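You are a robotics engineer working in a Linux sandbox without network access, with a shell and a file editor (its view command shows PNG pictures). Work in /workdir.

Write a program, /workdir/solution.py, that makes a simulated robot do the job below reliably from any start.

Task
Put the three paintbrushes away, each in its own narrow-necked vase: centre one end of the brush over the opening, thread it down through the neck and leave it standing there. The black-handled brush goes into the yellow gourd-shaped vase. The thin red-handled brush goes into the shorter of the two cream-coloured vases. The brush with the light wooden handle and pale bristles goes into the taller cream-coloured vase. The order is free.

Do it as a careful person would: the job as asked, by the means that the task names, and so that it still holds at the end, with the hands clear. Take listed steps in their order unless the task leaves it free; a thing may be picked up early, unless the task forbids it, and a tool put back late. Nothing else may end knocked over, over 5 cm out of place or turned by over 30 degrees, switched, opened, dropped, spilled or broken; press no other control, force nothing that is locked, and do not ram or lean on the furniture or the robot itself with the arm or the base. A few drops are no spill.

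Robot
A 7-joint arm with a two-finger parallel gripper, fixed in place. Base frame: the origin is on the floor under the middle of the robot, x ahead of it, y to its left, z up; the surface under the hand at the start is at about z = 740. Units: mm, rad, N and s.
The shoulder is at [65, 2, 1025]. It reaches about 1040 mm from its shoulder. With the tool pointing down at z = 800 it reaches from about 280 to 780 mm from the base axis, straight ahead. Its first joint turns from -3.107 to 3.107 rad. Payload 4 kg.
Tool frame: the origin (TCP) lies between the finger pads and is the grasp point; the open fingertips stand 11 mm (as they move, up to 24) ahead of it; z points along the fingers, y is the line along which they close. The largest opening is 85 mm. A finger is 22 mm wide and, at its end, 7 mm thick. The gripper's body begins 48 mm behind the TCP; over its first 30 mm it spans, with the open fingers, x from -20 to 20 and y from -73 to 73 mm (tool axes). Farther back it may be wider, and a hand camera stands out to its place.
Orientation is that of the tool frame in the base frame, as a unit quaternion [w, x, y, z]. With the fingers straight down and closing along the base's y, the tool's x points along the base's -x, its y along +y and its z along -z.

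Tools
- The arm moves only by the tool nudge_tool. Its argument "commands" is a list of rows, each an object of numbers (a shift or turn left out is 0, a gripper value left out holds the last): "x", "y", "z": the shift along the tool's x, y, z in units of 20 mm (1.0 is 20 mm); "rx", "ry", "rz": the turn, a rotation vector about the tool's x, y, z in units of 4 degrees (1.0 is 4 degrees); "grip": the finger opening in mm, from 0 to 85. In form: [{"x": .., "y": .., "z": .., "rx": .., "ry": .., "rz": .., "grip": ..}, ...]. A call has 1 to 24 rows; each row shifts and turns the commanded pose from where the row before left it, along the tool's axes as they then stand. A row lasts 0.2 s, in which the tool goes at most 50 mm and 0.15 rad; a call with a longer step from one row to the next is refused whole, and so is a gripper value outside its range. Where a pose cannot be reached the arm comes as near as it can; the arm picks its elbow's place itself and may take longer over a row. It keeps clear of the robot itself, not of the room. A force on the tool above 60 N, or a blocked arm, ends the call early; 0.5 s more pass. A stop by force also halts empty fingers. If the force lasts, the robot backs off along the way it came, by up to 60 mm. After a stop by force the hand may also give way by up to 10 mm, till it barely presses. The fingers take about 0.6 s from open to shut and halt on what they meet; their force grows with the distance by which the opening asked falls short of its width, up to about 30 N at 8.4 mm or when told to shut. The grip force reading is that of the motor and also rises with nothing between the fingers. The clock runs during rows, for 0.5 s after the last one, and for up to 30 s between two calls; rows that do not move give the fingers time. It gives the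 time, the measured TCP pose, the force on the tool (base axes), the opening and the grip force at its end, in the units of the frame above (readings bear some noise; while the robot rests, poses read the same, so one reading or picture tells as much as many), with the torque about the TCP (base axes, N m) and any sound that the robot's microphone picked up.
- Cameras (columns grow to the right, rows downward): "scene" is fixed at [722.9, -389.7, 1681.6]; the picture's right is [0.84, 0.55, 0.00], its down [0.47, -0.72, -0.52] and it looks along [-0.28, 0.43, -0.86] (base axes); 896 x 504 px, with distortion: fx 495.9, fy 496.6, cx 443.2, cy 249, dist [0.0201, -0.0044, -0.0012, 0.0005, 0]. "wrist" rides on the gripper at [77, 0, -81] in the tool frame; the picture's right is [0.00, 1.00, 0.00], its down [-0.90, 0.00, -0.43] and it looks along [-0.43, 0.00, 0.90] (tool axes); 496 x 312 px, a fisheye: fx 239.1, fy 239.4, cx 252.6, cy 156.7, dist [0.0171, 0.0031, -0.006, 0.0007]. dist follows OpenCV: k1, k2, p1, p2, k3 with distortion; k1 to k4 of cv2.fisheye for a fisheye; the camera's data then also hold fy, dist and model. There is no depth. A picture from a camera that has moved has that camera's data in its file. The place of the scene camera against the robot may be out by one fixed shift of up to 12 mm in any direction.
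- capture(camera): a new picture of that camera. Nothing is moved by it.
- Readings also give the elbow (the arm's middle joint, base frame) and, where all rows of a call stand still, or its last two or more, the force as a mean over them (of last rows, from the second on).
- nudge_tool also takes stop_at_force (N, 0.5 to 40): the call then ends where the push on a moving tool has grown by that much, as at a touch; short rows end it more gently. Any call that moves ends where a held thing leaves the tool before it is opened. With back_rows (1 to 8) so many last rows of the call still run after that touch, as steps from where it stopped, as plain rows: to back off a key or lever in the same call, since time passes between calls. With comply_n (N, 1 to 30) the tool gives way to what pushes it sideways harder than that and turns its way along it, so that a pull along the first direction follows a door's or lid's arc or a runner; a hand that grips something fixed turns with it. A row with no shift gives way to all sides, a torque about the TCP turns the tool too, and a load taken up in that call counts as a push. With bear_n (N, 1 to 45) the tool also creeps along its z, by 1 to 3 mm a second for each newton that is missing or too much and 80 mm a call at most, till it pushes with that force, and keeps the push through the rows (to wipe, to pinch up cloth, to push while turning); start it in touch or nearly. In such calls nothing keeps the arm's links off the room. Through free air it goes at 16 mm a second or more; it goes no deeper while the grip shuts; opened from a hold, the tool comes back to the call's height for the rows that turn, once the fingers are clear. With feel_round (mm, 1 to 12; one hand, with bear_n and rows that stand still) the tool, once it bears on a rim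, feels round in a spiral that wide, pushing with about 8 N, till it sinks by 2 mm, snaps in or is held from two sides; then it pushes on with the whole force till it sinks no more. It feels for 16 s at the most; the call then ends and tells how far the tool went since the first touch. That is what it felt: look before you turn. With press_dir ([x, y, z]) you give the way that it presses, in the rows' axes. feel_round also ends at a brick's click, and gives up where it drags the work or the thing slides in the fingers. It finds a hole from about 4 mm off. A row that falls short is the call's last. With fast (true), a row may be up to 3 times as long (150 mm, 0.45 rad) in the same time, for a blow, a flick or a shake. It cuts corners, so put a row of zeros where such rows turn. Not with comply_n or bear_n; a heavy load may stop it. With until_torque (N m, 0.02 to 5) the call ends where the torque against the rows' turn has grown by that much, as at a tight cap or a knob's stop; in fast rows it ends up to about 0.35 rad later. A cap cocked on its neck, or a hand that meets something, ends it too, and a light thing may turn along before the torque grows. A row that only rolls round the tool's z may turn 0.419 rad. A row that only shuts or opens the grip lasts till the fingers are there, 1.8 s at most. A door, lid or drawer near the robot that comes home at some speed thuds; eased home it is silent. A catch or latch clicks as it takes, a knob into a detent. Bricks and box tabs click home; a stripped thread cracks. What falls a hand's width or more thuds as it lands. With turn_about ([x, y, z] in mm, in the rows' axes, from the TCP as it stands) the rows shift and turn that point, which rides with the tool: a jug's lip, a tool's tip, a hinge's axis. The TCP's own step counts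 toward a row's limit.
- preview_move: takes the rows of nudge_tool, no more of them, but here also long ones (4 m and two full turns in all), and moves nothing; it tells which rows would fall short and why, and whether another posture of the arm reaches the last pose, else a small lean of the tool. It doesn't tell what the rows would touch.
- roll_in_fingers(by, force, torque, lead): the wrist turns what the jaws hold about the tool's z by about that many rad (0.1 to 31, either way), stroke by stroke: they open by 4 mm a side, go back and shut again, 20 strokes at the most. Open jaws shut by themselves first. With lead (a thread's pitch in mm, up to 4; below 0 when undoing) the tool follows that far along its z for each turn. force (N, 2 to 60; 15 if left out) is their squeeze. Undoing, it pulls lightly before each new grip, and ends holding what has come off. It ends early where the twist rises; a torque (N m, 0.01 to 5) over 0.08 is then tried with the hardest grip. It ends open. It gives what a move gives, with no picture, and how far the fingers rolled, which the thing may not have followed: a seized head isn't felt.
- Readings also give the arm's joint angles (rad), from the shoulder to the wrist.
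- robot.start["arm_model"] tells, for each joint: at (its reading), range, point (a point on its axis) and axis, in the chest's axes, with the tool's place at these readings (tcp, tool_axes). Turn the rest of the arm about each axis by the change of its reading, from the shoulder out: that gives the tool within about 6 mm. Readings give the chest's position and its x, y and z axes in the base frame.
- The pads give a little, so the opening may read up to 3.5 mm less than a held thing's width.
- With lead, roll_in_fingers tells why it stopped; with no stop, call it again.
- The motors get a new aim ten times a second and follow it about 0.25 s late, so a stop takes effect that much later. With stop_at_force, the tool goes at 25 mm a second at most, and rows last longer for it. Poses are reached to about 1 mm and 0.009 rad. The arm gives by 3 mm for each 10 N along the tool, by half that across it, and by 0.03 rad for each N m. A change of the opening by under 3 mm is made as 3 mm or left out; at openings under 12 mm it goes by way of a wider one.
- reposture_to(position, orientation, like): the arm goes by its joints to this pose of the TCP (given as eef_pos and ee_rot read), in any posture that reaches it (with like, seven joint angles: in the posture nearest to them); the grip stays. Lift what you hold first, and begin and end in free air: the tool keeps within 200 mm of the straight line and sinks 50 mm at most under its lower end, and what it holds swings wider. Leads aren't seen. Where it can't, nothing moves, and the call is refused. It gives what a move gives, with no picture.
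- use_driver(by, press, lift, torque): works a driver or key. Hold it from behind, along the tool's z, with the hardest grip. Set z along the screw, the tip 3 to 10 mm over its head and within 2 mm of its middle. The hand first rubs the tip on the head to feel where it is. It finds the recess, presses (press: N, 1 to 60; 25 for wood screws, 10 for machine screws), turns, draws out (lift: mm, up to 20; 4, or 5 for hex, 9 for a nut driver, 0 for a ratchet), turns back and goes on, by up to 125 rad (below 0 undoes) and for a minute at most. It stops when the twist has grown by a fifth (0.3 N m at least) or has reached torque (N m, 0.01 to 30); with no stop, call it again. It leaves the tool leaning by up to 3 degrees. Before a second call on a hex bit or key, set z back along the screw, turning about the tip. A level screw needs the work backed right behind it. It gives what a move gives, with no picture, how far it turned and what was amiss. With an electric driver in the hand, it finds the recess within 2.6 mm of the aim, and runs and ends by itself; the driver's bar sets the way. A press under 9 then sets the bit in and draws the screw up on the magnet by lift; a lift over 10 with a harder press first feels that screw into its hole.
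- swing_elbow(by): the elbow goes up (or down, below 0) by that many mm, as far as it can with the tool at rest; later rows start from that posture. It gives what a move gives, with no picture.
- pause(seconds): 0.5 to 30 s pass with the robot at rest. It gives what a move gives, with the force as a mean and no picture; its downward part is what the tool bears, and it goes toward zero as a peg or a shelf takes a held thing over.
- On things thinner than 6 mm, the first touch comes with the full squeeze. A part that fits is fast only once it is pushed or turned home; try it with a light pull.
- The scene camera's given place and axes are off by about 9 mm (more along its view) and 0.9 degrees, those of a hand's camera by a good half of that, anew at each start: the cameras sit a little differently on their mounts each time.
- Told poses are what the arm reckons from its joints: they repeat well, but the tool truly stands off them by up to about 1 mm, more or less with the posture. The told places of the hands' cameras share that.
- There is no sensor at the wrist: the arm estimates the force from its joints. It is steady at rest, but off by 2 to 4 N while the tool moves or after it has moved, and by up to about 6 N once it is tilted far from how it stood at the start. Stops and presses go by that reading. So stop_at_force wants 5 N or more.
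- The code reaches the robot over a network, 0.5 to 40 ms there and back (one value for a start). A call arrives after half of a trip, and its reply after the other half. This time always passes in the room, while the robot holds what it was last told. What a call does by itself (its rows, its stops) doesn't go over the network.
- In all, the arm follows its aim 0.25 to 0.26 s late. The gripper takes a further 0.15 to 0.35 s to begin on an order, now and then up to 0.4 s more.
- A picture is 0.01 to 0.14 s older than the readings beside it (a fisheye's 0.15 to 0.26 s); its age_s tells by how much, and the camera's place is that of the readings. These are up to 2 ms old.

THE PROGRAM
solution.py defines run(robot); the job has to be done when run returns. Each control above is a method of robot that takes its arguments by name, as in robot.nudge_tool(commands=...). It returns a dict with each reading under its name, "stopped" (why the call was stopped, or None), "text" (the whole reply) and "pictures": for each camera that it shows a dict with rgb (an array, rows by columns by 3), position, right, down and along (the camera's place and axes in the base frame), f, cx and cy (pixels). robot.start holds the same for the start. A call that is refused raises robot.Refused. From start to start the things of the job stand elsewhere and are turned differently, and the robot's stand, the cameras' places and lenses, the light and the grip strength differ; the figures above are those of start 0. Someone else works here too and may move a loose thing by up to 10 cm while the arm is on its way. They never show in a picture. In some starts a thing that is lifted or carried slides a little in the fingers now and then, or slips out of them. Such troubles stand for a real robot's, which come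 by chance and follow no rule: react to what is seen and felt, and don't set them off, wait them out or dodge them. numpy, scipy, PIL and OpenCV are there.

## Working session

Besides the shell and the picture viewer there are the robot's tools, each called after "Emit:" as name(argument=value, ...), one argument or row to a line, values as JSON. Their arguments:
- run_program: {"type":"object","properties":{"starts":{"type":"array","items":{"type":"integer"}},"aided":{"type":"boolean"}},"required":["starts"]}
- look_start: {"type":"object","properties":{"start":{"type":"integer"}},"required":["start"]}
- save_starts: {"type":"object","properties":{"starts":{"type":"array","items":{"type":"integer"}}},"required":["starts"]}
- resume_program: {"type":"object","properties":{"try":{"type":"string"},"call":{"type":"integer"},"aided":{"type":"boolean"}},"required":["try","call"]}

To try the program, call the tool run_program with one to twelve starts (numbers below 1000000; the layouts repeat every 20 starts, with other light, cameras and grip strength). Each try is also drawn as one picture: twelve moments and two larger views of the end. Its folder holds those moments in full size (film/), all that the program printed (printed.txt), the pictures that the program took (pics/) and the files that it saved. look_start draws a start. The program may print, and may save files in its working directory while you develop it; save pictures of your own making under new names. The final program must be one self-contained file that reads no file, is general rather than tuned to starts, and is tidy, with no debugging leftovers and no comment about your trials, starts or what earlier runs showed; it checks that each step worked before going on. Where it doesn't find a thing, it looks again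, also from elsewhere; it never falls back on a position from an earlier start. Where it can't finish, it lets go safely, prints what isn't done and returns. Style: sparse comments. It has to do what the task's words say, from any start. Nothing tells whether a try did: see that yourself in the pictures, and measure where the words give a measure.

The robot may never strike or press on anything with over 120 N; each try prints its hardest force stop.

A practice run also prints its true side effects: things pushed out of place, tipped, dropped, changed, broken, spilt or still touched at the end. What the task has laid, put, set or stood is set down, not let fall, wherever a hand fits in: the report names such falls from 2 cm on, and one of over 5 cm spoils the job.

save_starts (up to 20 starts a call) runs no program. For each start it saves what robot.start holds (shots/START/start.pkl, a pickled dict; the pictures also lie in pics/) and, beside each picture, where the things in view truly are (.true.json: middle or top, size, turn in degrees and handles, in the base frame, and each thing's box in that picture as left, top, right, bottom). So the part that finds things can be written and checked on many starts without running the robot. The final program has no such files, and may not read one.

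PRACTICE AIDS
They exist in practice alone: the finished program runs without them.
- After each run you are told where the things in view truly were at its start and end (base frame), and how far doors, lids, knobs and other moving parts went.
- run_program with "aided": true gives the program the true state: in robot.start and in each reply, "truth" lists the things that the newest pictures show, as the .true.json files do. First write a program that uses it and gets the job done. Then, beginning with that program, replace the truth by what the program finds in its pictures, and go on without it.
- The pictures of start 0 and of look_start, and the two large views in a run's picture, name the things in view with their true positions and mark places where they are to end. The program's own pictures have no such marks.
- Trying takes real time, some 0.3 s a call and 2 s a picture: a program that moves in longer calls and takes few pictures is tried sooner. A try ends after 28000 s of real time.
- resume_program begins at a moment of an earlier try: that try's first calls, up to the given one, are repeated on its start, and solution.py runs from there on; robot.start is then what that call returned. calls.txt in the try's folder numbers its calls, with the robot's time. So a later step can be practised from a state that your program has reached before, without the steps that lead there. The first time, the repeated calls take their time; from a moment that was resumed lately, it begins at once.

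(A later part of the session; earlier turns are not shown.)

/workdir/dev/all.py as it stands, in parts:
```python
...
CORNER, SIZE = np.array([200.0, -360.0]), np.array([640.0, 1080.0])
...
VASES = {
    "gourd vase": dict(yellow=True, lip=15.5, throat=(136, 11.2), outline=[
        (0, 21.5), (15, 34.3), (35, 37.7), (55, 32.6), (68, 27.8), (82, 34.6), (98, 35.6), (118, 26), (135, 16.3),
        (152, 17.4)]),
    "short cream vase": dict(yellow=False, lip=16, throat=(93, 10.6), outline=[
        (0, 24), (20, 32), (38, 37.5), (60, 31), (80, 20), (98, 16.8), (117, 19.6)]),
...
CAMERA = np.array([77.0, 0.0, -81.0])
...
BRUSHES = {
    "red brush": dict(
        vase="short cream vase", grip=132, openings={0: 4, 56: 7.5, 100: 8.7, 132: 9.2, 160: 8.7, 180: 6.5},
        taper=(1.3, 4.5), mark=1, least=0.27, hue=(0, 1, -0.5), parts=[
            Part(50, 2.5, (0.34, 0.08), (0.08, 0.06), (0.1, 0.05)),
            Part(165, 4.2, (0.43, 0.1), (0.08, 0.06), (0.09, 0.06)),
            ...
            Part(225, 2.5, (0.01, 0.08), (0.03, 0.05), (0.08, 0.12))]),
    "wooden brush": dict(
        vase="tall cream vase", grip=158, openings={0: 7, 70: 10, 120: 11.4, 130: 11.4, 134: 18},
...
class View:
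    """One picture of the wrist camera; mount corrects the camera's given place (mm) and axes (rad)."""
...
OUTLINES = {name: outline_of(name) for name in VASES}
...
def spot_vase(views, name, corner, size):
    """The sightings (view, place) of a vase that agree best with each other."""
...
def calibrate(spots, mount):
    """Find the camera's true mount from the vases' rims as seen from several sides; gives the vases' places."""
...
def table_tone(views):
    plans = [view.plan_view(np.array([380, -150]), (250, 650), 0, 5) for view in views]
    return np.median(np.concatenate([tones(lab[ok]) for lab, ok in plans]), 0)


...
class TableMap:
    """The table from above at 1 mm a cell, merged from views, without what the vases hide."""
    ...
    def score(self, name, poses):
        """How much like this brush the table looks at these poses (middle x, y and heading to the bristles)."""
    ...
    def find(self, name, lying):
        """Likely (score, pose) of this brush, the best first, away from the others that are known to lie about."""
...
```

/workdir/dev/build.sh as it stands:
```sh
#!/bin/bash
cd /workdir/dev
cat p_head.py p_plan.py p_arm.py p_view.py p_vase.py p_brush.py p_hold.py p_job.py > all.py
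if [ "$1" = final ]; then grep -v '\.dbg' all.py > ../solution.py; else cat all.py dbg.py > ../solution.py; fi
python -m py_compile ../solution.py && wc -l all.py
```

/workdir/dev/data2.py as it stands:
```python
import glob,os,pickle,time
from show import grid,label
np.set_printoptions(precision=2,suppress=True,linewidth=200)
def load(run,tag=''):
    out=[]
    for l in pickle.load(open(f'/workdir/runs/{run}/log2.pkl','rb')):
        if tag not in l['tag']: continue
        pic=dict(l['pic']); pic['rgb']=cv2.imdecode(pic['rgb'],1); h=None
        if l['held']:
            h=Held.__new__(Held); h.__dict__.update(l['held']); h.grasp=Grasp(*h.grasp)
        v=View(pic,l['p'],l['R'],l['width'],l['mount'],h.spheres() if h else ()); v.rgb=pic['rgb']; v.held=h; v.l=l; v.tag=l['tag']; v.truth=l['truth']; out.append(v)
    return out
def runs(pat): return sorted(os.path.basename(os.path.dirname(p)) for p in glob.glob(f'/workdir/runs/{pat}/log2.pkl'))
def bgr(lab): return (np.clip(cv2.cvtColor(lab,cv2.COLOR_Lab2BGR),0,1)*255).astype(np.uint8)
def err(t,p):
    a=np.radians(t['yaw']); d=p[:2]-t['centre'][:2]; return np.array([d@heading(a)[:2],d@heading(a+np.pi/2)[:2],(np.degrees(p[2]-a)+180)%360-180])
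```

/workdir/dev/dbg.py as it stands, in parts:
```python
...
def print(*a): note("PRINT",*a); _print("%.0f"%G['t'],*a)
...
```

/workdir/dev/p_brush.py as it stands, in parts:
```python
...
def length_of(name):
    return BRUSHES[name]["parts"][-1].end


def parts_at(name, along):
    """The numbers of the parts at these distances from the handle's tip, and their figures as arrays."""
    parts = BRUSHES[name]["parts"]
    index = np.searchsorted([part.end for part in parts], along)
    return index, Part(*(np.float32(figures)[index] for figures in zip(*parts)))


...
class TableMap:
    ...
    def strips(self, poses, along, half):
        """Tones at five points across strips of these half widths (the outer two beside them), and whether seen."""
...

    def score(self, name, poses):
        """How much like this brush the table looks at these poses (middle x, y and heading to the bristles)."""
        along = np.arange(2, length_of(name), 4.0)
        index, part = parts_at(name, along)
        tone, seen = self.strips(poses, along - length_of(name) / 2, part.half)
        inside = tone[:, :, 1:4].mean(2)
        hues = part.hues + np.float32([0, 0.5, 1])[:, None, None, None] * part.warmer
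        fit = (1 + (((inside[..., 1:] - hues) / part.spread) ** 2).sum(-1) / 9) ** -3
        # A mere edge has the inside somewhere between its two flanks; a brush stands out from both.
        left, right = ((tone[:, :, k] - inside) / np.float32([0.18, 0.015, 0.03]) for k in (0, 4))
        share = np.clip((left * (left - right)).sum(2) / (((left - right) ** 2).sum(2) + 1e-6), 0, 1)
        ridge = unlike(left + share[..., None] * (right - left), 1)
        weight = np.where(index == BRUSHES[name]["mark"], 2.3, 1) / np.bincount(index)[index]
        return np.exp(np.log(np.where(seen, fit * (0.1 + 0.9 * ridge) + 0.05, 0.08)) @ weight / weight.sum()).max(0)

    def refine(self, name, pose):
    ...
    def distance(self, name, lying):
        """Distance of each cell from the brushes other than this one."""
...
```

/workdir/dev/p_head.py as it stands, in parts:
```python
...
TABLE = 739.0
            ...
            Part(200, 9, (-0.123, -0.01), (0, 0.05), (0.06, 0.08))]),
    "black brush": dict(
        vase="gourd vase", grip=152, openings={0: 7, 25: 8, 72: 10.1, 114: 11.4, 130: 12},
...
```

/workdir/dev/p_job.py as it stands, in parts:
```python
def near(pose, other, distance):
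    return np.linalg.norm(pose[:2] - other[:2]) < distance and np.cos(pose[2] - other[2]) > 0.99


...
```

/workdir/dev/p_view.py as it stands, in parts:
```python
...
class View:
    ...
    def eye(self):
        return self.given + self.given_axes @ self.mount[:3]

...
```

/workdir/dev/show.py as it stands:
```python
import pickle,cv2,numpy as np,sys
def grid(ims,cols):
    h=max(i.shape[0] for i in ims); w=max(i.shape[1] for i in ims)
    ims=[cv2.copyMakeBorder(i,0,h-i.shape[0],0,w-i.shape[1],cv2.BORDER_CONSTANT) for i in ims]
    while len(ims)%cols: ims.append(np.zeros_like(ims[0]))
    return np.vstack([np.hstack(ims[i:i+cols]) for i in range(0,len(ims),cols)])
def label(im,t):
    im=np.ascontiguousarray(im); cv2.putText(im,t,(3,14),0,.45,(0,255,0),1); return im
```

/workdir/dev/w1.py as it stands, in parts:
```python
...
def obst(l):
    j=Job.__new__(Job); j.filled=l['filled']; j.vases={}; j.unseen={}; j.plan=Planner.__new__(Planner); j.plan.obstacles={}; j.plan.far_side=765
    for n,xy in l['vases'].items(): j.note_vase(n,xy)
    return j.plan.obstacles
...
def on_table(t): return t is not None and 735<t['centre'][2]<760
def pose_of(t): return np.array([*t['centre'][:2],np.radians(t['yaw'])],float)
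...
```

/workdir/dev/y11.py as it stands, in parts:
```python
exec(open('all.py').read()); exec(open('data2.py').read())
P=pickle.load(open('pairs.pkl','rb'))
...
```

View /workdir/dev/x.png

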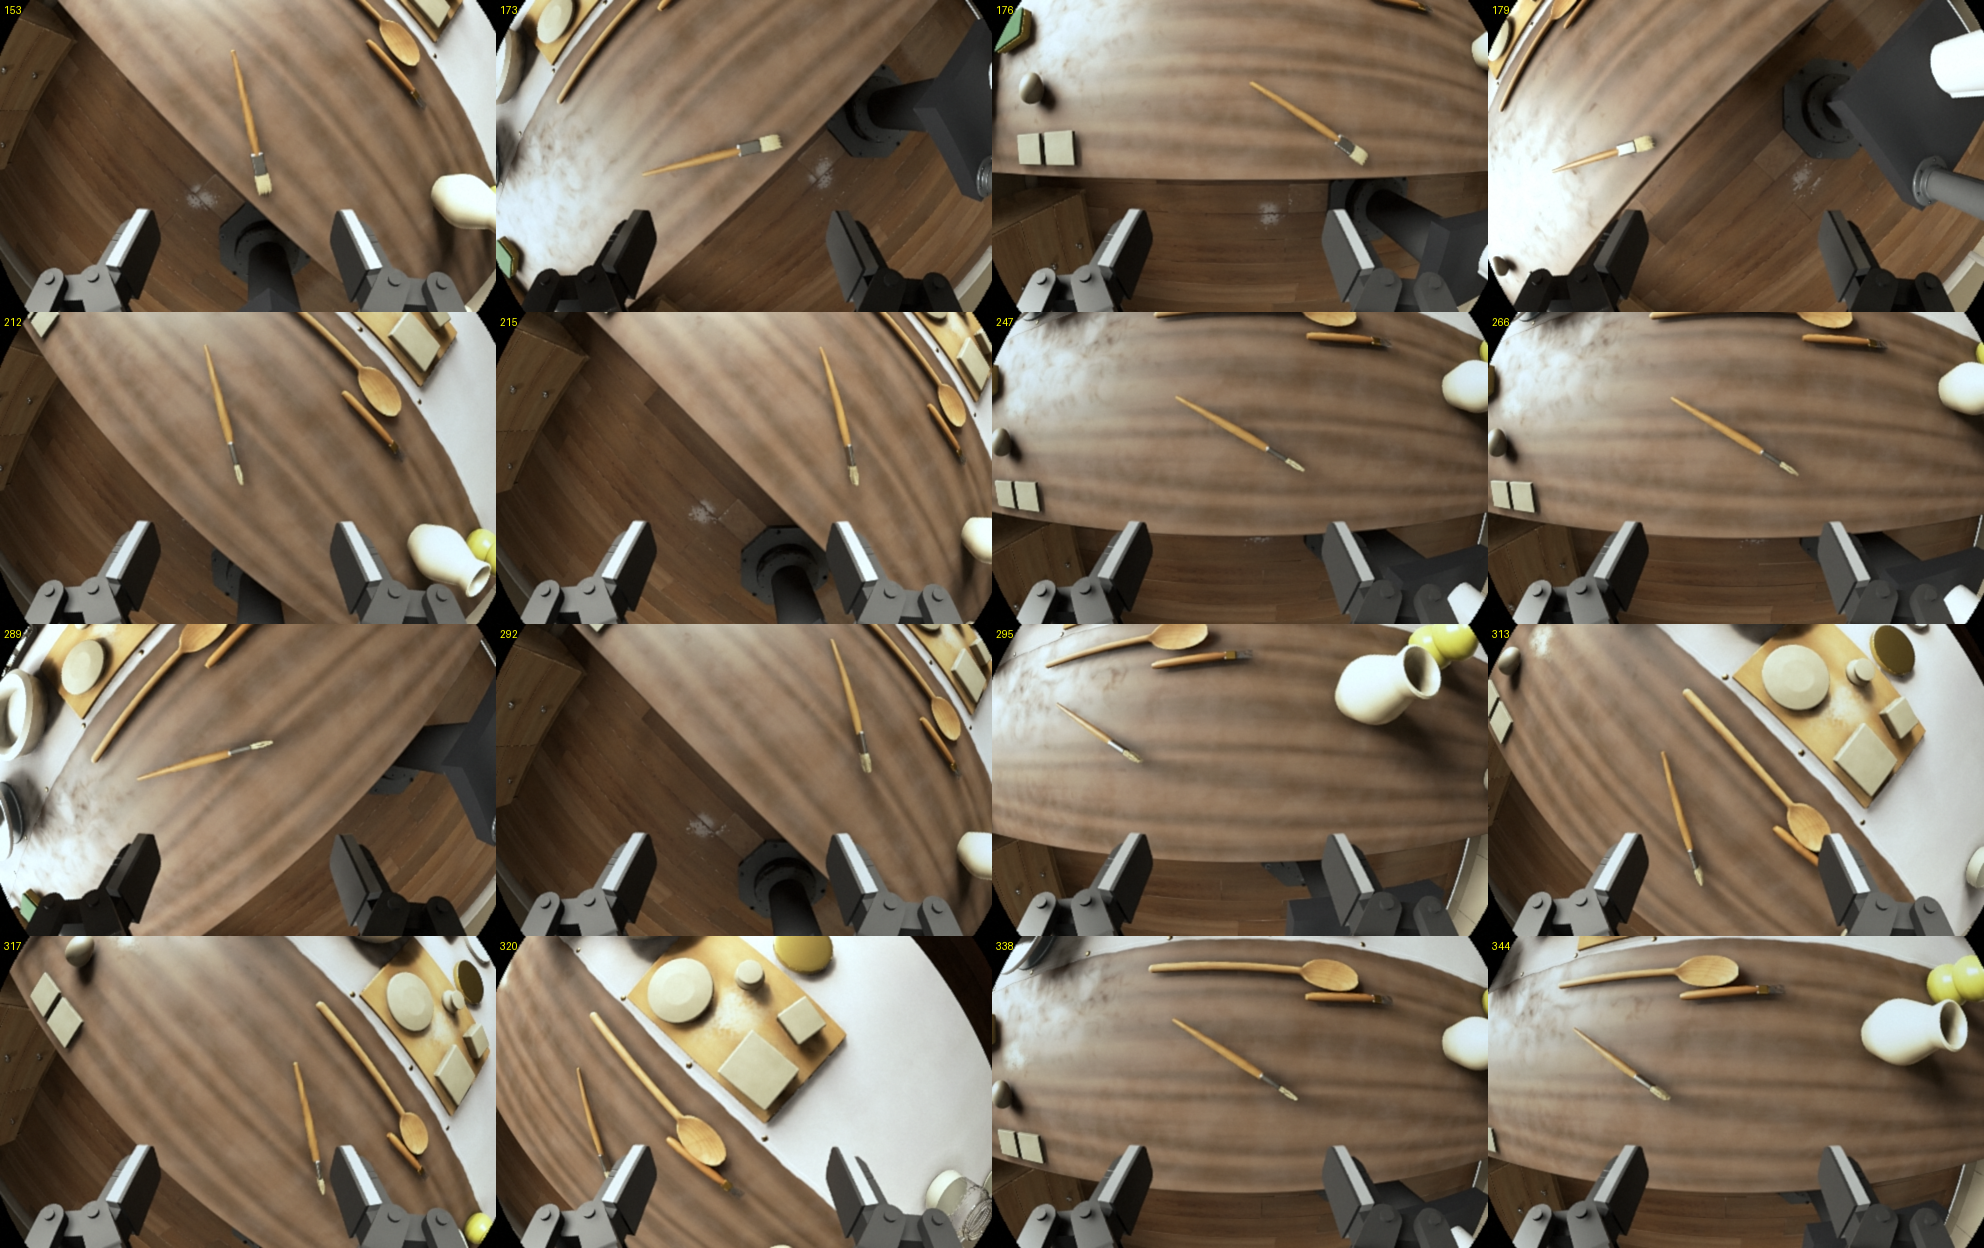

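```bash
cd /workdir/dev; cat >> data2.py <<'E'
import json
def raw(run,k,mount,width=85.):
    """a View from a try's saved picture (no log needed)"""
    f=f'/workdir/runs/{run}/pics/{k:03d}_wrist'
    pic=json.load(open(f+'.json')); pic['rgb']=cv2.imread(f+'.png')[...,::-1].copy()
    A=Rot.from_matrix(np.column_stack([pic[k] for k in ("right","down","along")])).as_matrix()
    C=Rot.from_matrix(np.array([[0,1,0],[-0.9026,0,-0.4305],[-0.4305,0,0.9026]]).T).as_matrix()
    R=A@C.T; v=View(pic,np.array(pic['position'])-R@CAMERA,R,width,mount); v.rgb=pic['rgb']; return v
def picnums(run): return sorted(int(os.path.basename(p)[:3]) for p in glob.glob(f'/workdir/runs/{run}/pics/*_wrist.png'))[1:]
def bearings(run):
    mount=np.zeros(6); V=[raw(run,k,mount) for k in picnums(run)[:8]]
    spots={n:s for n in VASES if (s:=spot_vase(V,n,CORNER,SIZE))}
    vases=calibrate(spots,mount); return V,mount,vases,table_tone(V)
E
cat > z1.py <<'E'
exec(open('all.py').read()); exec(open('data2.py').read())
run='017_start118'
V,mount,vases,tone=bearings(run); obs={n:(xy,OUTLINES[n]) for n,xy in vases.items()}
M=TableMap(V,CORNER,SIZE,tone,obs); n='wooden brush'
def show(G): return ' | '.join('%.2f %s'%(s,(p*[1,1,57.3]).round(0)) for s,p in G[:4])
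print('first',show(M.find(n,{})))
for ks in ([153],[173],[173,176],[173,176,179],[212],[212,215],[212,215,218],[222,225,228,231,235,238,241,244],[247],[266],[289],[289,292],[289,292,295],[313],[313,317],[313,317,320],[338],[338,341,344]):
    W=[raw(run,k,mount) for k in ks]
    m=TableMap(W,CORNER,SIZE,tone,obs) if len(ks)>4 else TableMap(W,W[0].given[:2]-230,(460,460),tone,obs)
    G=m.find(n,{}); print(ks,show(G),' first:',[round(float(M.score(n,p[None])[0]),2) for s,p in G[:4]])
E
python z1.py; grep -h -B3 "shut" ../runs/01[0-5]*/notes.txt | grep -A3 "hover wooden" | grep shut | awk '{print $3}' | sort -n | uniq -c | tr '\n' ';'
```

```text
first 0.82 [355. 463. 239.] | 0.35 [603. 429. 268.] | 0.28 [342. 106. 133.] | 0.28 [757. 514.   4.]
[153] 0.80 [356. 462. 238.] | 0.26 [253. 229.  76.] | 0.25 [218. 213.  56.] | 0.23 [273. 383. 266.]  first: [0.8, 0.07, 0.07, 0.09]
[173] 0.79 [359. 530. 239.] | 0.21 [264. 361. 273.] | 0.20 [274. 240.  97.] | 0.20 [251. 217.  79.]  first: [0.07, 0.08, 0.07, 0.06]
[173, 176] 0.80 [358. 530. 239.] | 0.19 [262. 236.  86.] | 0.19 [211. 218.  47.] | 0.19 [318. 283. 203.]  first: [0.07, 0.06, 0.07, 0.06]
[173, 176, 179] 0.83 [358. 530. 239.] | 0.20 [104. 269. 351.] | 0.20 [104. 269.  -8.] | 0.20 [223. 210. 135.]  first: [0.07, 0.08, 0.08, 0.07]
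[212] 0.43 [428. 522. 239.] | 0.43 [428. 522. 239.] | 0.28 [603. 429. 269.] | 0.21 [236. 332.  55.]  first: [0.06, 0.06, 0.33, 0.07]
[212, 215] 0.39 [428. 521. 240.] | 0.39 [427. 521. 240.] | 0.28 [603. 430. 269.] | 0.25 [201. 310.  45.]  first: [0.06, 0.06, 0.33, 0.06]
[212, 215, 218] 0.35 [427. 521. 240.] | 0.35 [427. 521. 240.] | 0.30 [604. 427. 268.] | 0.30 [607. 452.  81.]  first: [0.06, 0.06, 0.33, 0.25]
[222, 225, 228, 231, 235, 238, 241, 244] 0.46 [424. 522. 238.] | 0.46 [424. 522. 238.] | 0.34 [603. 430. 268.] | 0.28 [757. 514.   4.]  first: [0.06, 0.06, 0.35, 0.27]
[247] 0.45 [426. 520. 239.] | 0.45 [426. 521. 239.] | 0.21 [567. 351. 276.] | 0.18 [466. 592.  65.]  first: [0.06, 0.06, 0.21, 0.08]
[266] 0.45 [426. 522. 238.] | 0.45 [425. 521. 238.] | 0.19 [566. 353. 276.] | 0.18 [273. 472. 269.]  first: [0.06, 0.06, 0.2, 0.08]
[289] 0.50 [609. 545.  87.] | 0.50 [609. 536.  87.] | 0.50 [609. 536.  87.] | 0.45 [481. 525. 240.]  first: [0.44, 0.45, 0.44, 0.07]
[289, 292] 0.52 [608. 546.  87.] | 0.52 [609. 545.  87.] | 0.43 [481. 524. 240.] | 0.43 [481. 524. 240.]  first: [0.44, 0.44, 0.07, 0.07]
[289, 292, 295] 0.55 [608. 544.  87.] | 0.55 [609. 544.  87.] | 0.55 [608. 546.  87.] | 0.42 [481. 525. 240.]  first: [0.45, 0.45, 0.45, 0.07]
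[313] 0.53 [477. 518. 236.] | 0.53 [477. 519. 236.] | 0.42 [607. 553.  84.] | 0.29 [687. 539. 113.]  first: [0.07, 0.07, 0.32, 0.23]
[313, 317] 0.46 [478. 519. 237.] | 0.46 [478. 519. 237.] | 0.39 [607. 553.  83.] | 0.30 [688. 540. 114.]  first: [0.07, 0.07, 0.31, 0.23]
[313, 317, 320] 0.48 [478. 519. 237.] | 0.48 [478. 519. 237.] | 0.37 [607. 553.  83.] | 0.32 [783. 434.  90.]  first: [0.07, 0.07, 0.31, 0.26]
[338] 0.47 [609. 551.  83.] | 0.47 [609. 550.  83.] | 0.46 [483. 527. 237.] | 0.46 [482. 526. 237.]  first: [0.27, 0.28, 0.07, 0.07]
[338, 341, 344] 0.47 [609. 548.  83.] | 0.42 [480. 523. 237.] | 0.42 [480. 523. 237.] | 0.32 [670. 516.  98.]  first: [0.29, 0.07, 0.07, 0.23]
      1 wooden;      3 11.2;      5 11.5;      2 11.6;     19 17.9;     19 18.0;     13 18.1;      5 18.2;      1 18.5;
```

```bash
cd /workdir/runs; for n in black wooden red; do echo $n; for f in 0*/notes.txt; do awk -v n=$n -v f=${f%/*} '$2=="hover"{cur=$3; g=$5} $2=="shut"&&cur==n{print $3, g, f}' $f; done | awk '{k=$1" "$2; c[k]++; e[k]=$3} END{for(k in c) print k, c[k], e[k]}' | sort -n | tr '\n' ';'; echo; done; sed -n 70,90p ../dev/dbg.py; cat ../dev/w5.py
```

```text
black
0.0 (152, 6 014_start84;7.6 (152, 6 011_start50;7.7 (152, 2 012_start62;7.8 (152, 6 014_start82;9.0 (114.0, 1 013_start70;10.1 (72.2, 1 013_start70;11.0 (114.0, 2 015_start90;11.1 (114.0, 2 015_start88;11.2 (114.0, 4 014_start83;11.3 (114.0, 1 014_start84;11.8 (152, 4 015_start94;11.9 (152, 9 015_start98;12.0 (152, 21 015_start97;12.1 (152, 7 015_start96;12.2 (152, 5 015_start95;12.4 (152, 1 012_start60;
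wooden
0.0 (120.0, 1 013_start68;10.0 (120.0, 1 013_start73;10.1 (158, 1 013_start69;11.2 (120.0, 4 014_start81;11.5 (120.0, 5 015_start95;11.6 (120.0, 3 015_start93;17.9 (158, 19 015_start97;18.0 (158, 19 015_start98;18.1 (158, 14 015_start94;18.2 (158, 5 015_start95;18.5 (158, 1 015_start91;
red
0.0 (132, 2 014_start85;0.0 (135.0, 2 014_start86;8.0 (112.5, 2 014_start80;8.4 (112.5, 1 014_start80;9.1 (132, 6 015_start90;9.2 (132, 38 015_start97;9.2 (135.0, 10 015_start94;9.3 (132, 3 015_start95;9.4 (132, 5 015_start98;
def _put(j,n):
    G['name']=n; note("=====",n); _pa(j,n); t=G['T']
    if n in t: note("end",n,np.array(t[n]['centre'])-t[BRUSHES[n]['vase']]['centre'],t[n]['tilt'])
Job.put_away=_put
wrap(Job,'__init__',lambda r,j,robot:G.update(job=j))
_run=run
def run(robot):
    try: _run(Spy(robot))
    except Exception: note(traceback.format_exc()); raise
    finally: pickle.dump(G['log'],open('log2.pkl','wb'))
src=open('w4.py').read(); exec(src[:src.rindex("if __name__")])
out=pickle.load(open('mined.pkl','rb'))
def crop(x,p,txt):
    o=M[x['i']]; m=mk(o); a,c=np.meshgrid(np.arange(-140,140,.75),np.arange(-26,26,.75))
    X=p[0]-m.corner[0]+a*np.cos(p[2])-c*np.sin(p[2]); Y=p[1]-m.corner[1]+a*np.sin(p[2])+c*np.cos(p[2])
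    uv=np.stack([Y,X],-1); t=sample(m.tones,uv)+o['tone']; L=np.exp(t[...,:1]); lab=np.concatenate([L-16,t[...,1:]*L],-1).astype(np.float32)
    im=bgr(lab); im[sample(m.seen,uv)<.99]=(255,0,255); return label(im,txt)
cols=[]
for n in BRUSHES:
    o=[x for x in out if x['name']==n]
    ps=sorted([x for x in o if x['pos']],key=lambda x:x['pos'][0])[:8]
    ns=sorted([(g[0],k,g[1],x) for k,x in enumerate(o) for g in [g for g in x['neg'] if not overlap(g[2])][:1]],key=lambda z:-z[0])[:8]
    cols.append(np.vstack([crop(x,x['pos'][1],f"+{x['pos'][0]:.2f} {x['run'][-2:]} {x['kind']} {x['time']:.0f}") for x in ps]+[crop(x,p,f"-{s:.2f} {x['run'][-2:]} {x['kind']} {p[:2].round()}") for s,_,p,x in ns]))
cv2.imwrite('x.png',np.hstack(cols))
```

```bash
cd /workdir/dev; cat w4.py; cat w1.py; ls -la *.pkl
```

```text
exec(open('w1.py').read().split("if __name__")[0])
M=pickle.load(open('maps.pkl','rb'))
def mk(o):
    m=TableMap.__new__(TableMap); m.__dict__.update(o['m']); m.tones=m.tones.astype(np.float32); m.seen=m.seen.astype(np.float32); return m
def mine(i):
    o=M[i]; m=mk(o); T=o['T']; out=[]
    for n in o['names']:
        m.dbg=m.find(n,{k:pose_of(T[k]) for k in list(BRUSHES)[:list(BRUSHES).index(n)] if on_table(T.get(k))}); t=T.get(n); lying=on_table(t)
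        if lying and not(np.all(pose_of(t)[:2]>m.corner+60) and np.all(pose_of(t)[:2]<m.corner+m.seen.shape-60)): lying=False
        pos=None
        if lying:
            s,p=m.refine(n,pose_of(t)); pos=(s,p,err(t,p),any(np.abs(err(t,g[1])).max()<8 for g in m.dbg))
        neg=sorted([g for g in m.dbg if not on_table(t) or np.abs(err(t,g[1])).max()>15],key=lambda g:-g[0])
        out.append(dict(i=i,run=o['run'],kind=o['kind'],name=n,time=o['time'],pos=pos,neg=[(g[0],g[1],err(t,g[1]) if on_table(t) else np.full(3,999)) for g in neg]))
    return out
def overlap(e): return abs(e[1])<25 and abs(e[0])<130
if __name__=='__main__':
    with mp.Pool(2) as P_: out=sum(P_.map(mine,range(len(M))),[])
    pickle.dump(out,open('mined.pkl','wb'))
    for n in BRUSHES:
        for kind in ('survey','single','close'):
            o=[x for x in out if x['name']==n and x['kind']==kind]
            if not o: continue
            ps=np.sort([x['pos'][0] for x in o if x['pos']]); ns=-np.sort([-max([g[0] for g in x['neg'] if not overlap(g[2])],default=0) for x in o])
            e=np.abs([x['pos'][2] for x in o if x['pos']])
            print(n,kind,len(ps),'pos',ps[:6],np.median(ps).round(2),'neg',ns[:5],'missed',sum(not x['pos'][3] for x in o if x['pos']),'beaten',sum(x['neg'][0][0]>x['pos'][0] for x in o if x['pos'] and x['neg']),'err',np.percentile(e,95,0))
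# builds maps (merged / single) and mines candidates
exec(open('all.py').read()); exec(open('data2.py').read())
import sys,multiprocessing as mp
def obst(l):
    j=Job.__new__(Job); j.filled=l['filled']; j.vases={}; j.unseen={}; j.plan=Planner.__new__(Planner); j.plan.obstacles={}; j.plan.far_side=765
    for n,xy in l['vases'].items(): j.note_vase(n,xy)
    return j.plan.obstacles
def cases(run):
    A=load(run); V=[v for v in A if 'get_bearings' in v.tag]; nxt=A[len(V)].l
    for v in V: v.mount=nxt['mount']
    tone=table_tone(V)
    T={}
    for v in V: T.update(v.truth)
    yield 'survey',V,CORNER,SIZE,tone,obst(nxt),T,list(BRUSHES)
    groups=[]; prev=False
    for v in A[len(V):]:
        cur=v.tag.endswith('survey/look')
        if cur and (not prev or len(groups[-1])==8): groups.append([])
        if cur: groups[-1].append(v)
        prev=cur
    for g in groups[:2]:
        if len(g)>4: yield 'survey',g,CORNER,SIZE,tone,obst(g[-1].l),g[-1].truth,list(BRUSHES)
    for n in BRUSHES:
        if n not in T: continue
        c=np.array(T[n]['centre'][:2],float); v=min(V,key=lambda v:np.linalg.norm(v.eye[:2]-c))
        if not any('locate' in v.tag for v in A): yield 'single',[v],c-230,(460,460),tone,obst(nxt),T,[n]
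    k=0
    for v in A:
        if v.tag.endswith('seek_brush/look') or v.tag.endswith('locate/inspect/look'):
            k+=1
            if k<14 and v.eye[2]-TABLE<340: yield 'close',[v],v.eye[:2]-230,(460,460),tone,obst(v.l),v.truth,[v.l['name']]
def on_table(t): return t is not None and 735<t['centre'][2]<760
def pose_of(t): return np.array([*t['centre'][:2],np.radians(t['yaw'])],float)
def maps(run):
    out=[]
    for kind,V,corner,size,tone,ob,T,names in cases(run):
        m=TableMap(V,corner,size,tone,ob); m.tones=m.tones.astype(np.float16); m.seen=m.seen.astype(np.uint8)
        out.append(dict(run=run,kind=kind,time=V[0].l['time'],m=m.__dict__,T=T,names=names,tone=tone))
    return out
if __name__=='__main__':
    R=[r for p in sys.argv[1:] for r in runs(p)]
    with mp.Pool(2) as P_: out=sum(P_.map(maps,R),[])
    pickle.dump(out,open('maps.pkl','wb')); print(len(out),sum(o['kind']=='survey' for o in out))
-rw-r--r-- 1 agent agent 1042554750 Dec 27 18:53 maps.pkl
-rw-r--r-- 1 agent agent  199657856 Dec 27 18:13 mapsB.pkl
-rw-r--r-- 1 agent agent     706483 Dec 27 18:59 mined.pkl
-rw-r--r-- 1 agent agent    8209354 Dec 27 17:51 mined0.pkl
-rw-r--r-- 1 agent agent       1308 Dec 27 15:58 mounts.pkl
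-rw-r--r-- 1 agent agent   58161157 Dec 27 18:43 pairs.pkl
-rw-r--r-- 1 agent agent      17134 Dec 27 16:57 parts.pkl
-rw-r--r-- 1 agent agent    7521703 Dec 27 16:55 strips.pkl
-rw-r--r-- 1 agent agent  178449531 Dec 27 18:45 sweeps2.pkl
```

```bash
cd /workdir/dev; rm maps.pkl mapsB.pkl; python - <<'E'
s=open('p_brush.py').read()
a=s[s.index("    def score(self, name, poses):"):s.index("        inside = tone[:, :, 1:4].mean(2)")]
b='''    def score(self, name, poses):
        """How much like this brush the table looks at these poses (middle x, y and heading to the bristles)."""
        return np.max([self.likeness(name, poses, head) for head in (None, *BRUSHES[name].get("on_edge", ()))], 0)

    def likeness(self, name, poses, head):
        along = np.arange(2, length_of(name), 4.0)
        index, part = parts_at(name, along)
        half = part.half if head is None else np.where(index < BRUSHES[name]["mark"], part.half, head)
        tone, seen = self.strips(poses, along - length_of(name) / 2, half)
'''
open('p_brush.py','w').write(s.replace(a,b))
E
./build.sh final >/dev/null; cat > z2.py <<'E'
exec(open('all.py').read()); exec(open('data2.py').read())
run='017_start118'
V,mount,vases,tone=bearings(run); obs={n:(xy,OUTLINES[n]) for n,xy in vases.items()}
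n='wooden brush'
for ks,p in (([212],(428,522,239)),([212,215],(428,522,239)),([212,215,218],(428,522,239)),([222,225,228,231,235,238,241,244],(428,522,239)),([247],(426,521,239)),([289],(481,525,240)),([289,292,295],(481,525,240)),([313],(481,525,238)),([313,317,320],(481,525,238)),([338],(483,527,237)),([338,341,344],(483,527,237)),([289],(609,545,87)),([289,292,295],(609,545,87)),([338],(609,551,83))):
    W=[raw(run,k,mount) for k in ks]
    m=TableMap(W,CORNER,SIZE,tone,obs) if len(ks)>4 else TableMap(W,W[0].given[:2]-230,(460,460),tone,obs)
    out=[]
    for e in ((),(2.5,),(3.5,),(4.5,),(5.5,)):
        BRUSHES[n]['on_edge']=e; s,q=m.refine(n,np.array(p)/[1,1,57.3]); out.append(s)
    print(ks,p,np.array(out))
E
python z2.py; grep -n "shut 7\.[678]\|shut 10.1" ../runs/0*/notes.txt | cut -d/ -f3- | tr -s ' ' | tr '\n' ';'
```

```text
[212] (428, 522, 239) [0.43 0.69 0.66 0.62 0.57]
[212, 215] (428, 522, 239) [0.39 0.45 0.45 0.44 0.43]
[212, 215, 218] (428, 522, 239) [0.35 0.37 0.37 0.37 0.37]
[222, 225, 228, 231, 235, 238, 241, 244] (428, 522, 239) [0.46 0.58 0.58 0.57 0.54]
[247] (426, 521, 239) [0.45 0.7  0.67 0.63 0.59]
[289] (481, 525, 240) [0.45 0.66 0.64 0.62 0.58]
[289, 292, 295] (481, 525, 240) [0.42 0.48 0.48 0.47 0.46]
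[313] (481, 525, 238) [0.53 0.71 0.7  0.67 0.63]
[313, 317, 320] (481, 525, 238) [0.48 0.56 0.56 0.54 0.53]
[338] (483, 527, 237) [0.46 0.73 0.7  0.66 0.62]
[338, 341, 344] (483, 527, 237) [0.42 0.56 0.54 0.52 0.49]
[289] (609, 545, 87) [0.5  0.52 0.54 0.55 0.54]
[289, 292, 295] (609, 545, 87) [0.55 0.55 0.58 0.58 0.58]
[338] (609, 551, 83) [0.47 0.51 0.52 0.52 0.51]
011_start50/notes.txt:58: 371.2 shut 7.6;011_start50/notes.txt:64: 397.6 shut 7.6;011_start50/notes.txt:76: 465.6 shut 7.6;011_start50/notes.txt:82: 493.6 shut 7.6;011_start50/notes.txt:94: 560.0 shut 7.6;011_start50/notes.txt:100: 587.8 shut 7.6;012_start62/notes.txt:22: 104.2 shut 7.7;012_start62/notes.txt:28: 131.9 shut 7.7;013_start69/notes.txt:48: 225.3 shut 10.1;013_start70/notes.txt:25: 105.9 shut 10.1;013_start74/notes.txt:51: 196.2 shut 7.8;013_start74/notes.txt:57: 221.4 shut 7.8;013_start74/notes.txt:68: 278.5 shut 7.8;013_start74/notes.txt:74: 303.3 shut 7.8;014_start82/notes.txt:22: 103.0 shut 7.8;014_start82/notes.txt:28: 129.6 shut 7.8;
```

```bash
cd /workdir/dev; cat > z3.py <<'E'
exec(open('w1.py').read().split("if __name__")[0])
BRUSHES['wooden brush']['on_edge']=(3,); BRUSHES['black brush']['on_edge']=(2.5,)
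def one(run):
    A=load(run); V=[v for v in A if 'get_bearings' in v.tag]; nxt=A[len(V)].l
    for v in V: v.mount=nxt['mount']
    tone=table_tone(V); T={}
    for v in V: T.update(v.truth)
    first=TableMap(V,CORNER,SIZE,tone,obst(nxt)); raw_=TableMap.__new__(TableMap); raw_.__dict__.update(first.__dict__)
    first.seen=first.seen*(first.distance(None,{n:pose_of(T[n]) for n in BRUSHES if n in T})>15)
    C=[('survey',raw_,T,n,0,nxt['lying']) for n in BRUSHES]
    for v in A:
        if v.tag.endswith('locate/inspect/look') and v.eye[2]-TABLE<340 and len(C)<16:
            C.append(('close',TableMap([v],v.eye[:2]-230,(460,460),tone,obst(v.l)),v.truth,v.l['name'],v.l['time'],v.l['lying']))
    out=[]; steps=np.array(list(np.ndindex(3,3,3)),float)-1
    for kind,m,T_,n,time,lying in C:
        t=T_.get(n); G=m.find(n,lying); keep=[]
        for s,p in G:
            if s<0.2 or any(near(p,q,10) for q in keep): continue
            keep.append(p); e=err(t,p) if on_table(t) else np.full(3,999.)
            cls='pos' if np.abs(e).max()<10 else 'over' if abs(e[1])<25 and abs(e[0])<130 else 'neg'
            cos,sin=np.cos(p[2]),np.sin(p[2])
            s1=first.score(n,p+3*steps@[[2*cos,2*sin,0],[-.7*sin,.7*cos,0],[0,0,.01]]).max()
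            out.append(dict(run=run,kind=kind,name=n,time=time,cls=cls,s=s,flat=m.likeness(n,p[None],None)[0],p=p,s0=first.score(n,p[None])[0],s1=s1,s2=first.refine(n,p)[0],best=len(keep)==1))
    return out
if __name__=='__main__':
    R=runs('01[1-5]*')
    with mp.Pool(2) as P_: out=sum(P_.map(one,R,1),[])
    pickle.dump(out,open('z3.pkl','wb'))
E
time OMP_NUM_THREADS=1 python z3.py; cat > z4.py <<'E'
import pickle,numpy as np
np.set_printoptions(precision=2,suppress=True,linewidth=200)
O=pickle.load(open('z3.pkl','rb'))
for n,least in (('red brush',.27),('wooden brush',.45),('black brush',.29)):
    for kind in ('survey','close'):
        P=[o for o in O if o['name']==n and o['kind']==kind and o['cls']=='pos']; N=[o for o in O if o['name']==n and o['kind']==kind and o['cls']=='neg']
        print(n,kind,len(P),'pos',np.sort([o['s'] for o in P])[:6],'flat',np.sort([o['flat'] for o in P])[:4],'neg',-np.sort([-o['s'] for o in N])[:6],'flat',-np.sort([-o['flat'] for o in N])[:3])
    P=[o for o in O if o['name']==n and o['kind']=='close' and o['cls']=='pos']; N=[o for o in O if o['name']==n and o['kind']=='close' and o['cls']=='neg' and o['s']>least-.04]
    for k in ('s0','s1','s2'): print('   ',k,'pos ratio',-np.sort([-o[k]/o['s'] for o in P])[:6],'neg ratio',len(N),np.sort([o[k]/o['s'] for o in N])[:12])
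E
python z4.py
```

```text
red brush survey 49 pos [0.47 0.52 0.59 0.64 0.65 0.66] flat [0.47 0.52 0.59 0.64] neg [] flat []
red brush close 87 pos [0.25 0.31 0.43 0.48 0.54 0.54] flat [0.25 0.31 0.43 0.48] neg [] flat []
    s0 pos ratio [0.31 0.24 0.19 0.18 0.17 0.14] neg ratio 0 []
    s1 pos ratio [0.32 0.25 0.19 0.19 0.18 0.14] neg ratio 0 []
    s2 pos ratio [0.33 0.26 0.21 0.2  0.19 0.16] neg ratio 0 []
wooden brush survey 49 pos [0.65 0.69 0.69 0.74 0.75 0.77] flat [0.65 0.69 0.69 0.74] neg [0.49 0.43 0.4  0.38 0.37 0.36] flat [0.47 0.43 0.4 ]
wooden brush close 92 pos [0.4  0.48 0.5  0.51 0.52 0.52] flat [0.4  0.48 0.5  0.51] neg [0.57 0.55 0.49 0.41 0.4  0.4 ] flat [0.52 0.5  0.49]
    s0 pos ratio [0.18 0.17 0.15 0.15 0.13 0.13] neg ratio 3 [0.14 0.89 0.9 ]
    s1 pos ratio [0.2  0.17 0.16 0.15 0.15 0.13] neg ratio 3 [0.14 0.89 0.9 ]
    s2 pos ratio [0.22 0.18 0.16 0.16 0.15 0.13] neg ratio 3 [0.14 0.9  0.94]
black brush survey 48 pos [0.36 0.42 0.42 0.44 0.46 0.46] flat [0.36 0.42 0.42 0.44] neg [0.44 0.41 0.41 0.34 0.33 0.33] flat [0.44 0.41 0.41]
black brush close 93 pos [0.27 0.4  0.42 0.44 0.44 0.44] flat [0.27 0.4  0.41 0.41] neg [0.34 0.31 0.31 0.31 0.31 0.3 ] flat [0.34 0.31 0.31]
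    s0 pos ratio [0.34 0.25 0.22 0.2  0.2  0.19] neg ratio 44 [0.28 0.29 0.38 0.38 0.39 0.42 0.42 0.44 0.45 0.46 0.47 0.49]
    s1 pos ratio [0.34 0.26 0.23 0.21 0.21 0.2 ] neg ratio 44 [0.3  0.35 0.4  0.41 0.41 0.47 0.48 0.51 0.54 0.57 0.6  0.61]
    s2 pos ratio [0.37 0.27 0.24 0.23 0.21 0.2 ] neg ratio 44 [0.37 0.41 0.42 0.45 0.47 0.56 0.58 0.6  0.65 0.66 0.66 0.67]
real	2m48.973s
user	4m57.319s
sys	0m7.327s
```

```bash
cd /workdir/dev; cat > z5.py <<'E'
import pickle,numpy as np
np.set_printoptions(precision=2,suppress=True,linewidth=200)
O=pickle.load(open('z3.pkl','rb')); L={'red brush':.27,'wooden brush':.45,'black brush':.29}
for o in O:
    if (o['cls']!='pos' and o['s']>L[o['name']]-.005 and (o['cls']=='neg' or o['best'])) or (o['cls']=='pos' and o['s']<L[o['name']]+.08):
        print(o['run'],o['kind'],o['name'][:5],'%.0f'%o['time'],o['cls'],'%.2f'%o['s'],(o['p']*[1,1,57.3]).round(),'ratio %.2f %.2f'%(o['s1']/o['s'],o['s2']/o['s']),'BEST' if o['best'] else '')
E
python z5.py
```

```text
011_start50 survey black 0 neg 0.29 [571. 403. 276.] ratio 1.00 1.00 
011_start50 close black 448 neg 0.30 [572. 408. 275.] ratio 0.97 0.98 
011_start50 close black 476 neg 0.30 [572. 399. 275.] ratio 0.93 0.97 
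012_start52 close black 40 neg 0.29 [339. 197. 261.] ratio 0.35 0.47 
012_start53 survey black 0 neg 0.41 [405. 271. 341.] ratio 0.19 0.22 
012_start53 survey black 0 neg 0.31 [627. 404. 272.] ratio 1.00 1.00 
012_start54 survey black 0 neg 0.29 [625. 451. 271.] ratio 1.00 1.00 
012_start54 close red b 84 pos 0.25 [490.  -2. 207.] ratio 0.32 0.33 BEST
012_start54 close black 149 neg 0.29 [628. 453. 270.] ratio 0.93 0.99 
012_start55 survey black 0 neg 0.31 [592. -73. 182.] ratio 0.31 0.32 
012_start55 survey black 0 neg 0.30 [624. 401. 274.] ratio 1.00 1.00 
012_start55 close woode 272 pos 0.50 [559. 350. 122.] ratio 0.13 0.13 BEST
012_start56 close woode 149 neg 0.49 [470. 240. 254.] ratio 0.14 0.14 
012_start57 survey black 0 neg 0.29 [622. 405. 274.] ratio 1.00 1.00 
012_start58 survey black 0 neg 0.32 [576. 350. 272.] ratio 1.00 1.01 
012_start58 survey black 0 neg 0.31 [ 563. -111.  163.] ratio 0.32 0.33 
012_start59 survey black 0 neg 0.30 [621. 405. 276.] ratio 1.00 1.00 
012_start59 survey black 0 neg 0.29 [338. 217. 277.] ratio 0.38 0.53 
012_start60 survey black 0 neg 0.33 [678. 400. 270.] ratio 1.00 1.00 
012_start60 close black 313 neg 0.34 [677. 400. 270.] ratio 0.94 0.97 
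012_start62 survey black 0 neg 0.32 [624. 349. 273.] ratio 1.00 1.00 
012_start62 close black 38 neg 0.31 [624. 350. 272.] ratio 1.00 1.03 
012_start62 close black 115 neg 0.31 [624. 350. 274.] ratio 1.01 1.04 
012_start63 survey black 0 neg 0.33 [575. 403. 273.] ratio 1.00 1.00 
013_start56 survey black 0 neg 0.29 [622. 354. 276.] ratio 1.00 1.00 
013_start64 survey black 0 neg 0.30 [623. 403. 273.] ratio 1.00 1.00 
013_start66 survey black 0 over 0.43 [608.  38. 161.] ratio 0.20 0.23 BEST
013_start66 survey black 0 neg 0.31 [623. 401. 274.] ratio 1.00 1.00 
013_start66 close red b 84 over 0.33 [615. -49. 182.] ratio 0.30 0.32 BEST
013_start66 close red b 84 pos 0.31 [671. -48.   2.] ratio 0.25 0.26 
013_start68 survey black 0 neg 0.41 [547. 182. 279.] ratio 0.20 0.23 
013_start69 survey black 0 neg 0.31 [624. 350. 273.] ratio 1.00 1.00 
013_start70 survey black 0 neg 0.30 [576. 406. 272.] ratio 1.00 1.00 
013_start70 close black 80 neg 0.29 [573. 405. 274.] ratio 1.02 1.03 
013_start71 survey black 0 neg 0.34 [515. 293. 180.] ratio 0.23 0.24 
013_start71 survey black 0 neg 0.30 [626. 404. 271.] ratio 0.98 0.98 
013_start72 survey black 0 neg 0.29 [627. 405. 272.] ratio 1.00 1.00 
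013_start73 survey black 0 neg 0.44 [404. 271. 341.] ratio 0.18 0.20 
013_start73 survey black 0 neg 0.30 [628. 404. 270.] ratio 1.00 1.00 
013_start73 close woode 82 pos 0.40 [528. -62. 271.] ratio 0.20 0.22 BEST
014_start75 survey black 0 neg 0.31 [593. -73. 182.] ratio 0.32 0.33 
014_start75 survey black 0 neg 0.29 [626. 405. 272.] ratio 1.00 1.00 
014_start77 survey black 0 neg 0.32 [624. 405. 273.] ratio 1.00 1.00 
014_start78 survey black 0 neg 0.30 [ 564. -109.  164.] ratio 0.34 0.34 
014_start79 survey black 0 neg 0.31 [626. 405. 272.] ratio 1.00 1.00 
014_start79 survey black 0 neg 0.29 [340. 216. 277.] ratio 0.38 0.49 
014_start80 survey black 0 neg 0.29 [663. 399. 285.] ratio 1.00 1.00 
014_start80 close red b 70 over 0.30 [ 696. -114.  221.] ratio 0.26 0.26 BEST
014_start82 survey black 0 neg 0.29 [624. 351. 274.] ratio 1.00 1.00 
014_start82 close black 39 neg 0.31 [623. 351. 274.] ratio 0.92 0.95 
014_start83 survey black 0 neg 0.30 [573. 401. 273.] ratio 1.00 1.00 
014_start84 survey black 0 neg 0.30 [628. 404. 271.] ratio 1.00 1.00 
014_start84 close black 140 neg 0.31 [630. 402. 268.] ratio 0.96 0.97 
014_start84 close black 146 pos 0.27 [469. 162. 271.] ratio 0.34 0.37 BEST
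014_start84 close woode 286 neg 0.57 [663. 598.  87.] ratio 0.89 0.90 
014_start84 close woode 286 neg 0.55 [663. 586.  87.] ratio 0.90 0.94 
014_start84 close woode 290 pos 0.52 [450. 356. 334.] ratio 0.15 0.16 BEST
014_start84 close woode 325 pos 0.52 [510. 346. 338.] ratio 0.16 0.16 BEST
014_start85 close woode 329 pos 0.48 [484. 551. 163.] ratio 0.17 0.18 BEST
014_start86 survey black 0 neg 0.30 [626. 405. 272.] ratio 1.00 1.02 
015_start90 survey black 0 neg 0.30 [575. 403. 272.] ratio 1.00 1.00 
015_start92 close black 53 neg 0.29 [347. 195. 246.] ratio 0.30 0.37 
015_start93 survey black 0 neg 0.31 [625. 401. 273.] ratio 1.00 1.00 
015_start94 close black 155 neg 0.29 [626. 452. 271.] ratio 0.91 0.92 
015_start96 survey black 0 neg 0.31 [626. 353. 271.] ratio 1.00 1.00 
015_start97 survey woode 0 neg 0.49 [661. 575.  87.] ratio 1.00 1.00 
015_start97 close woode 173 pos 0.51 [496. 341. 265.] ratio 0.15 0.15 BEST
015_start98 survey black 0 pos 0.36 [348. 115. 137.] ratio 0.22 0.23 BEST
```

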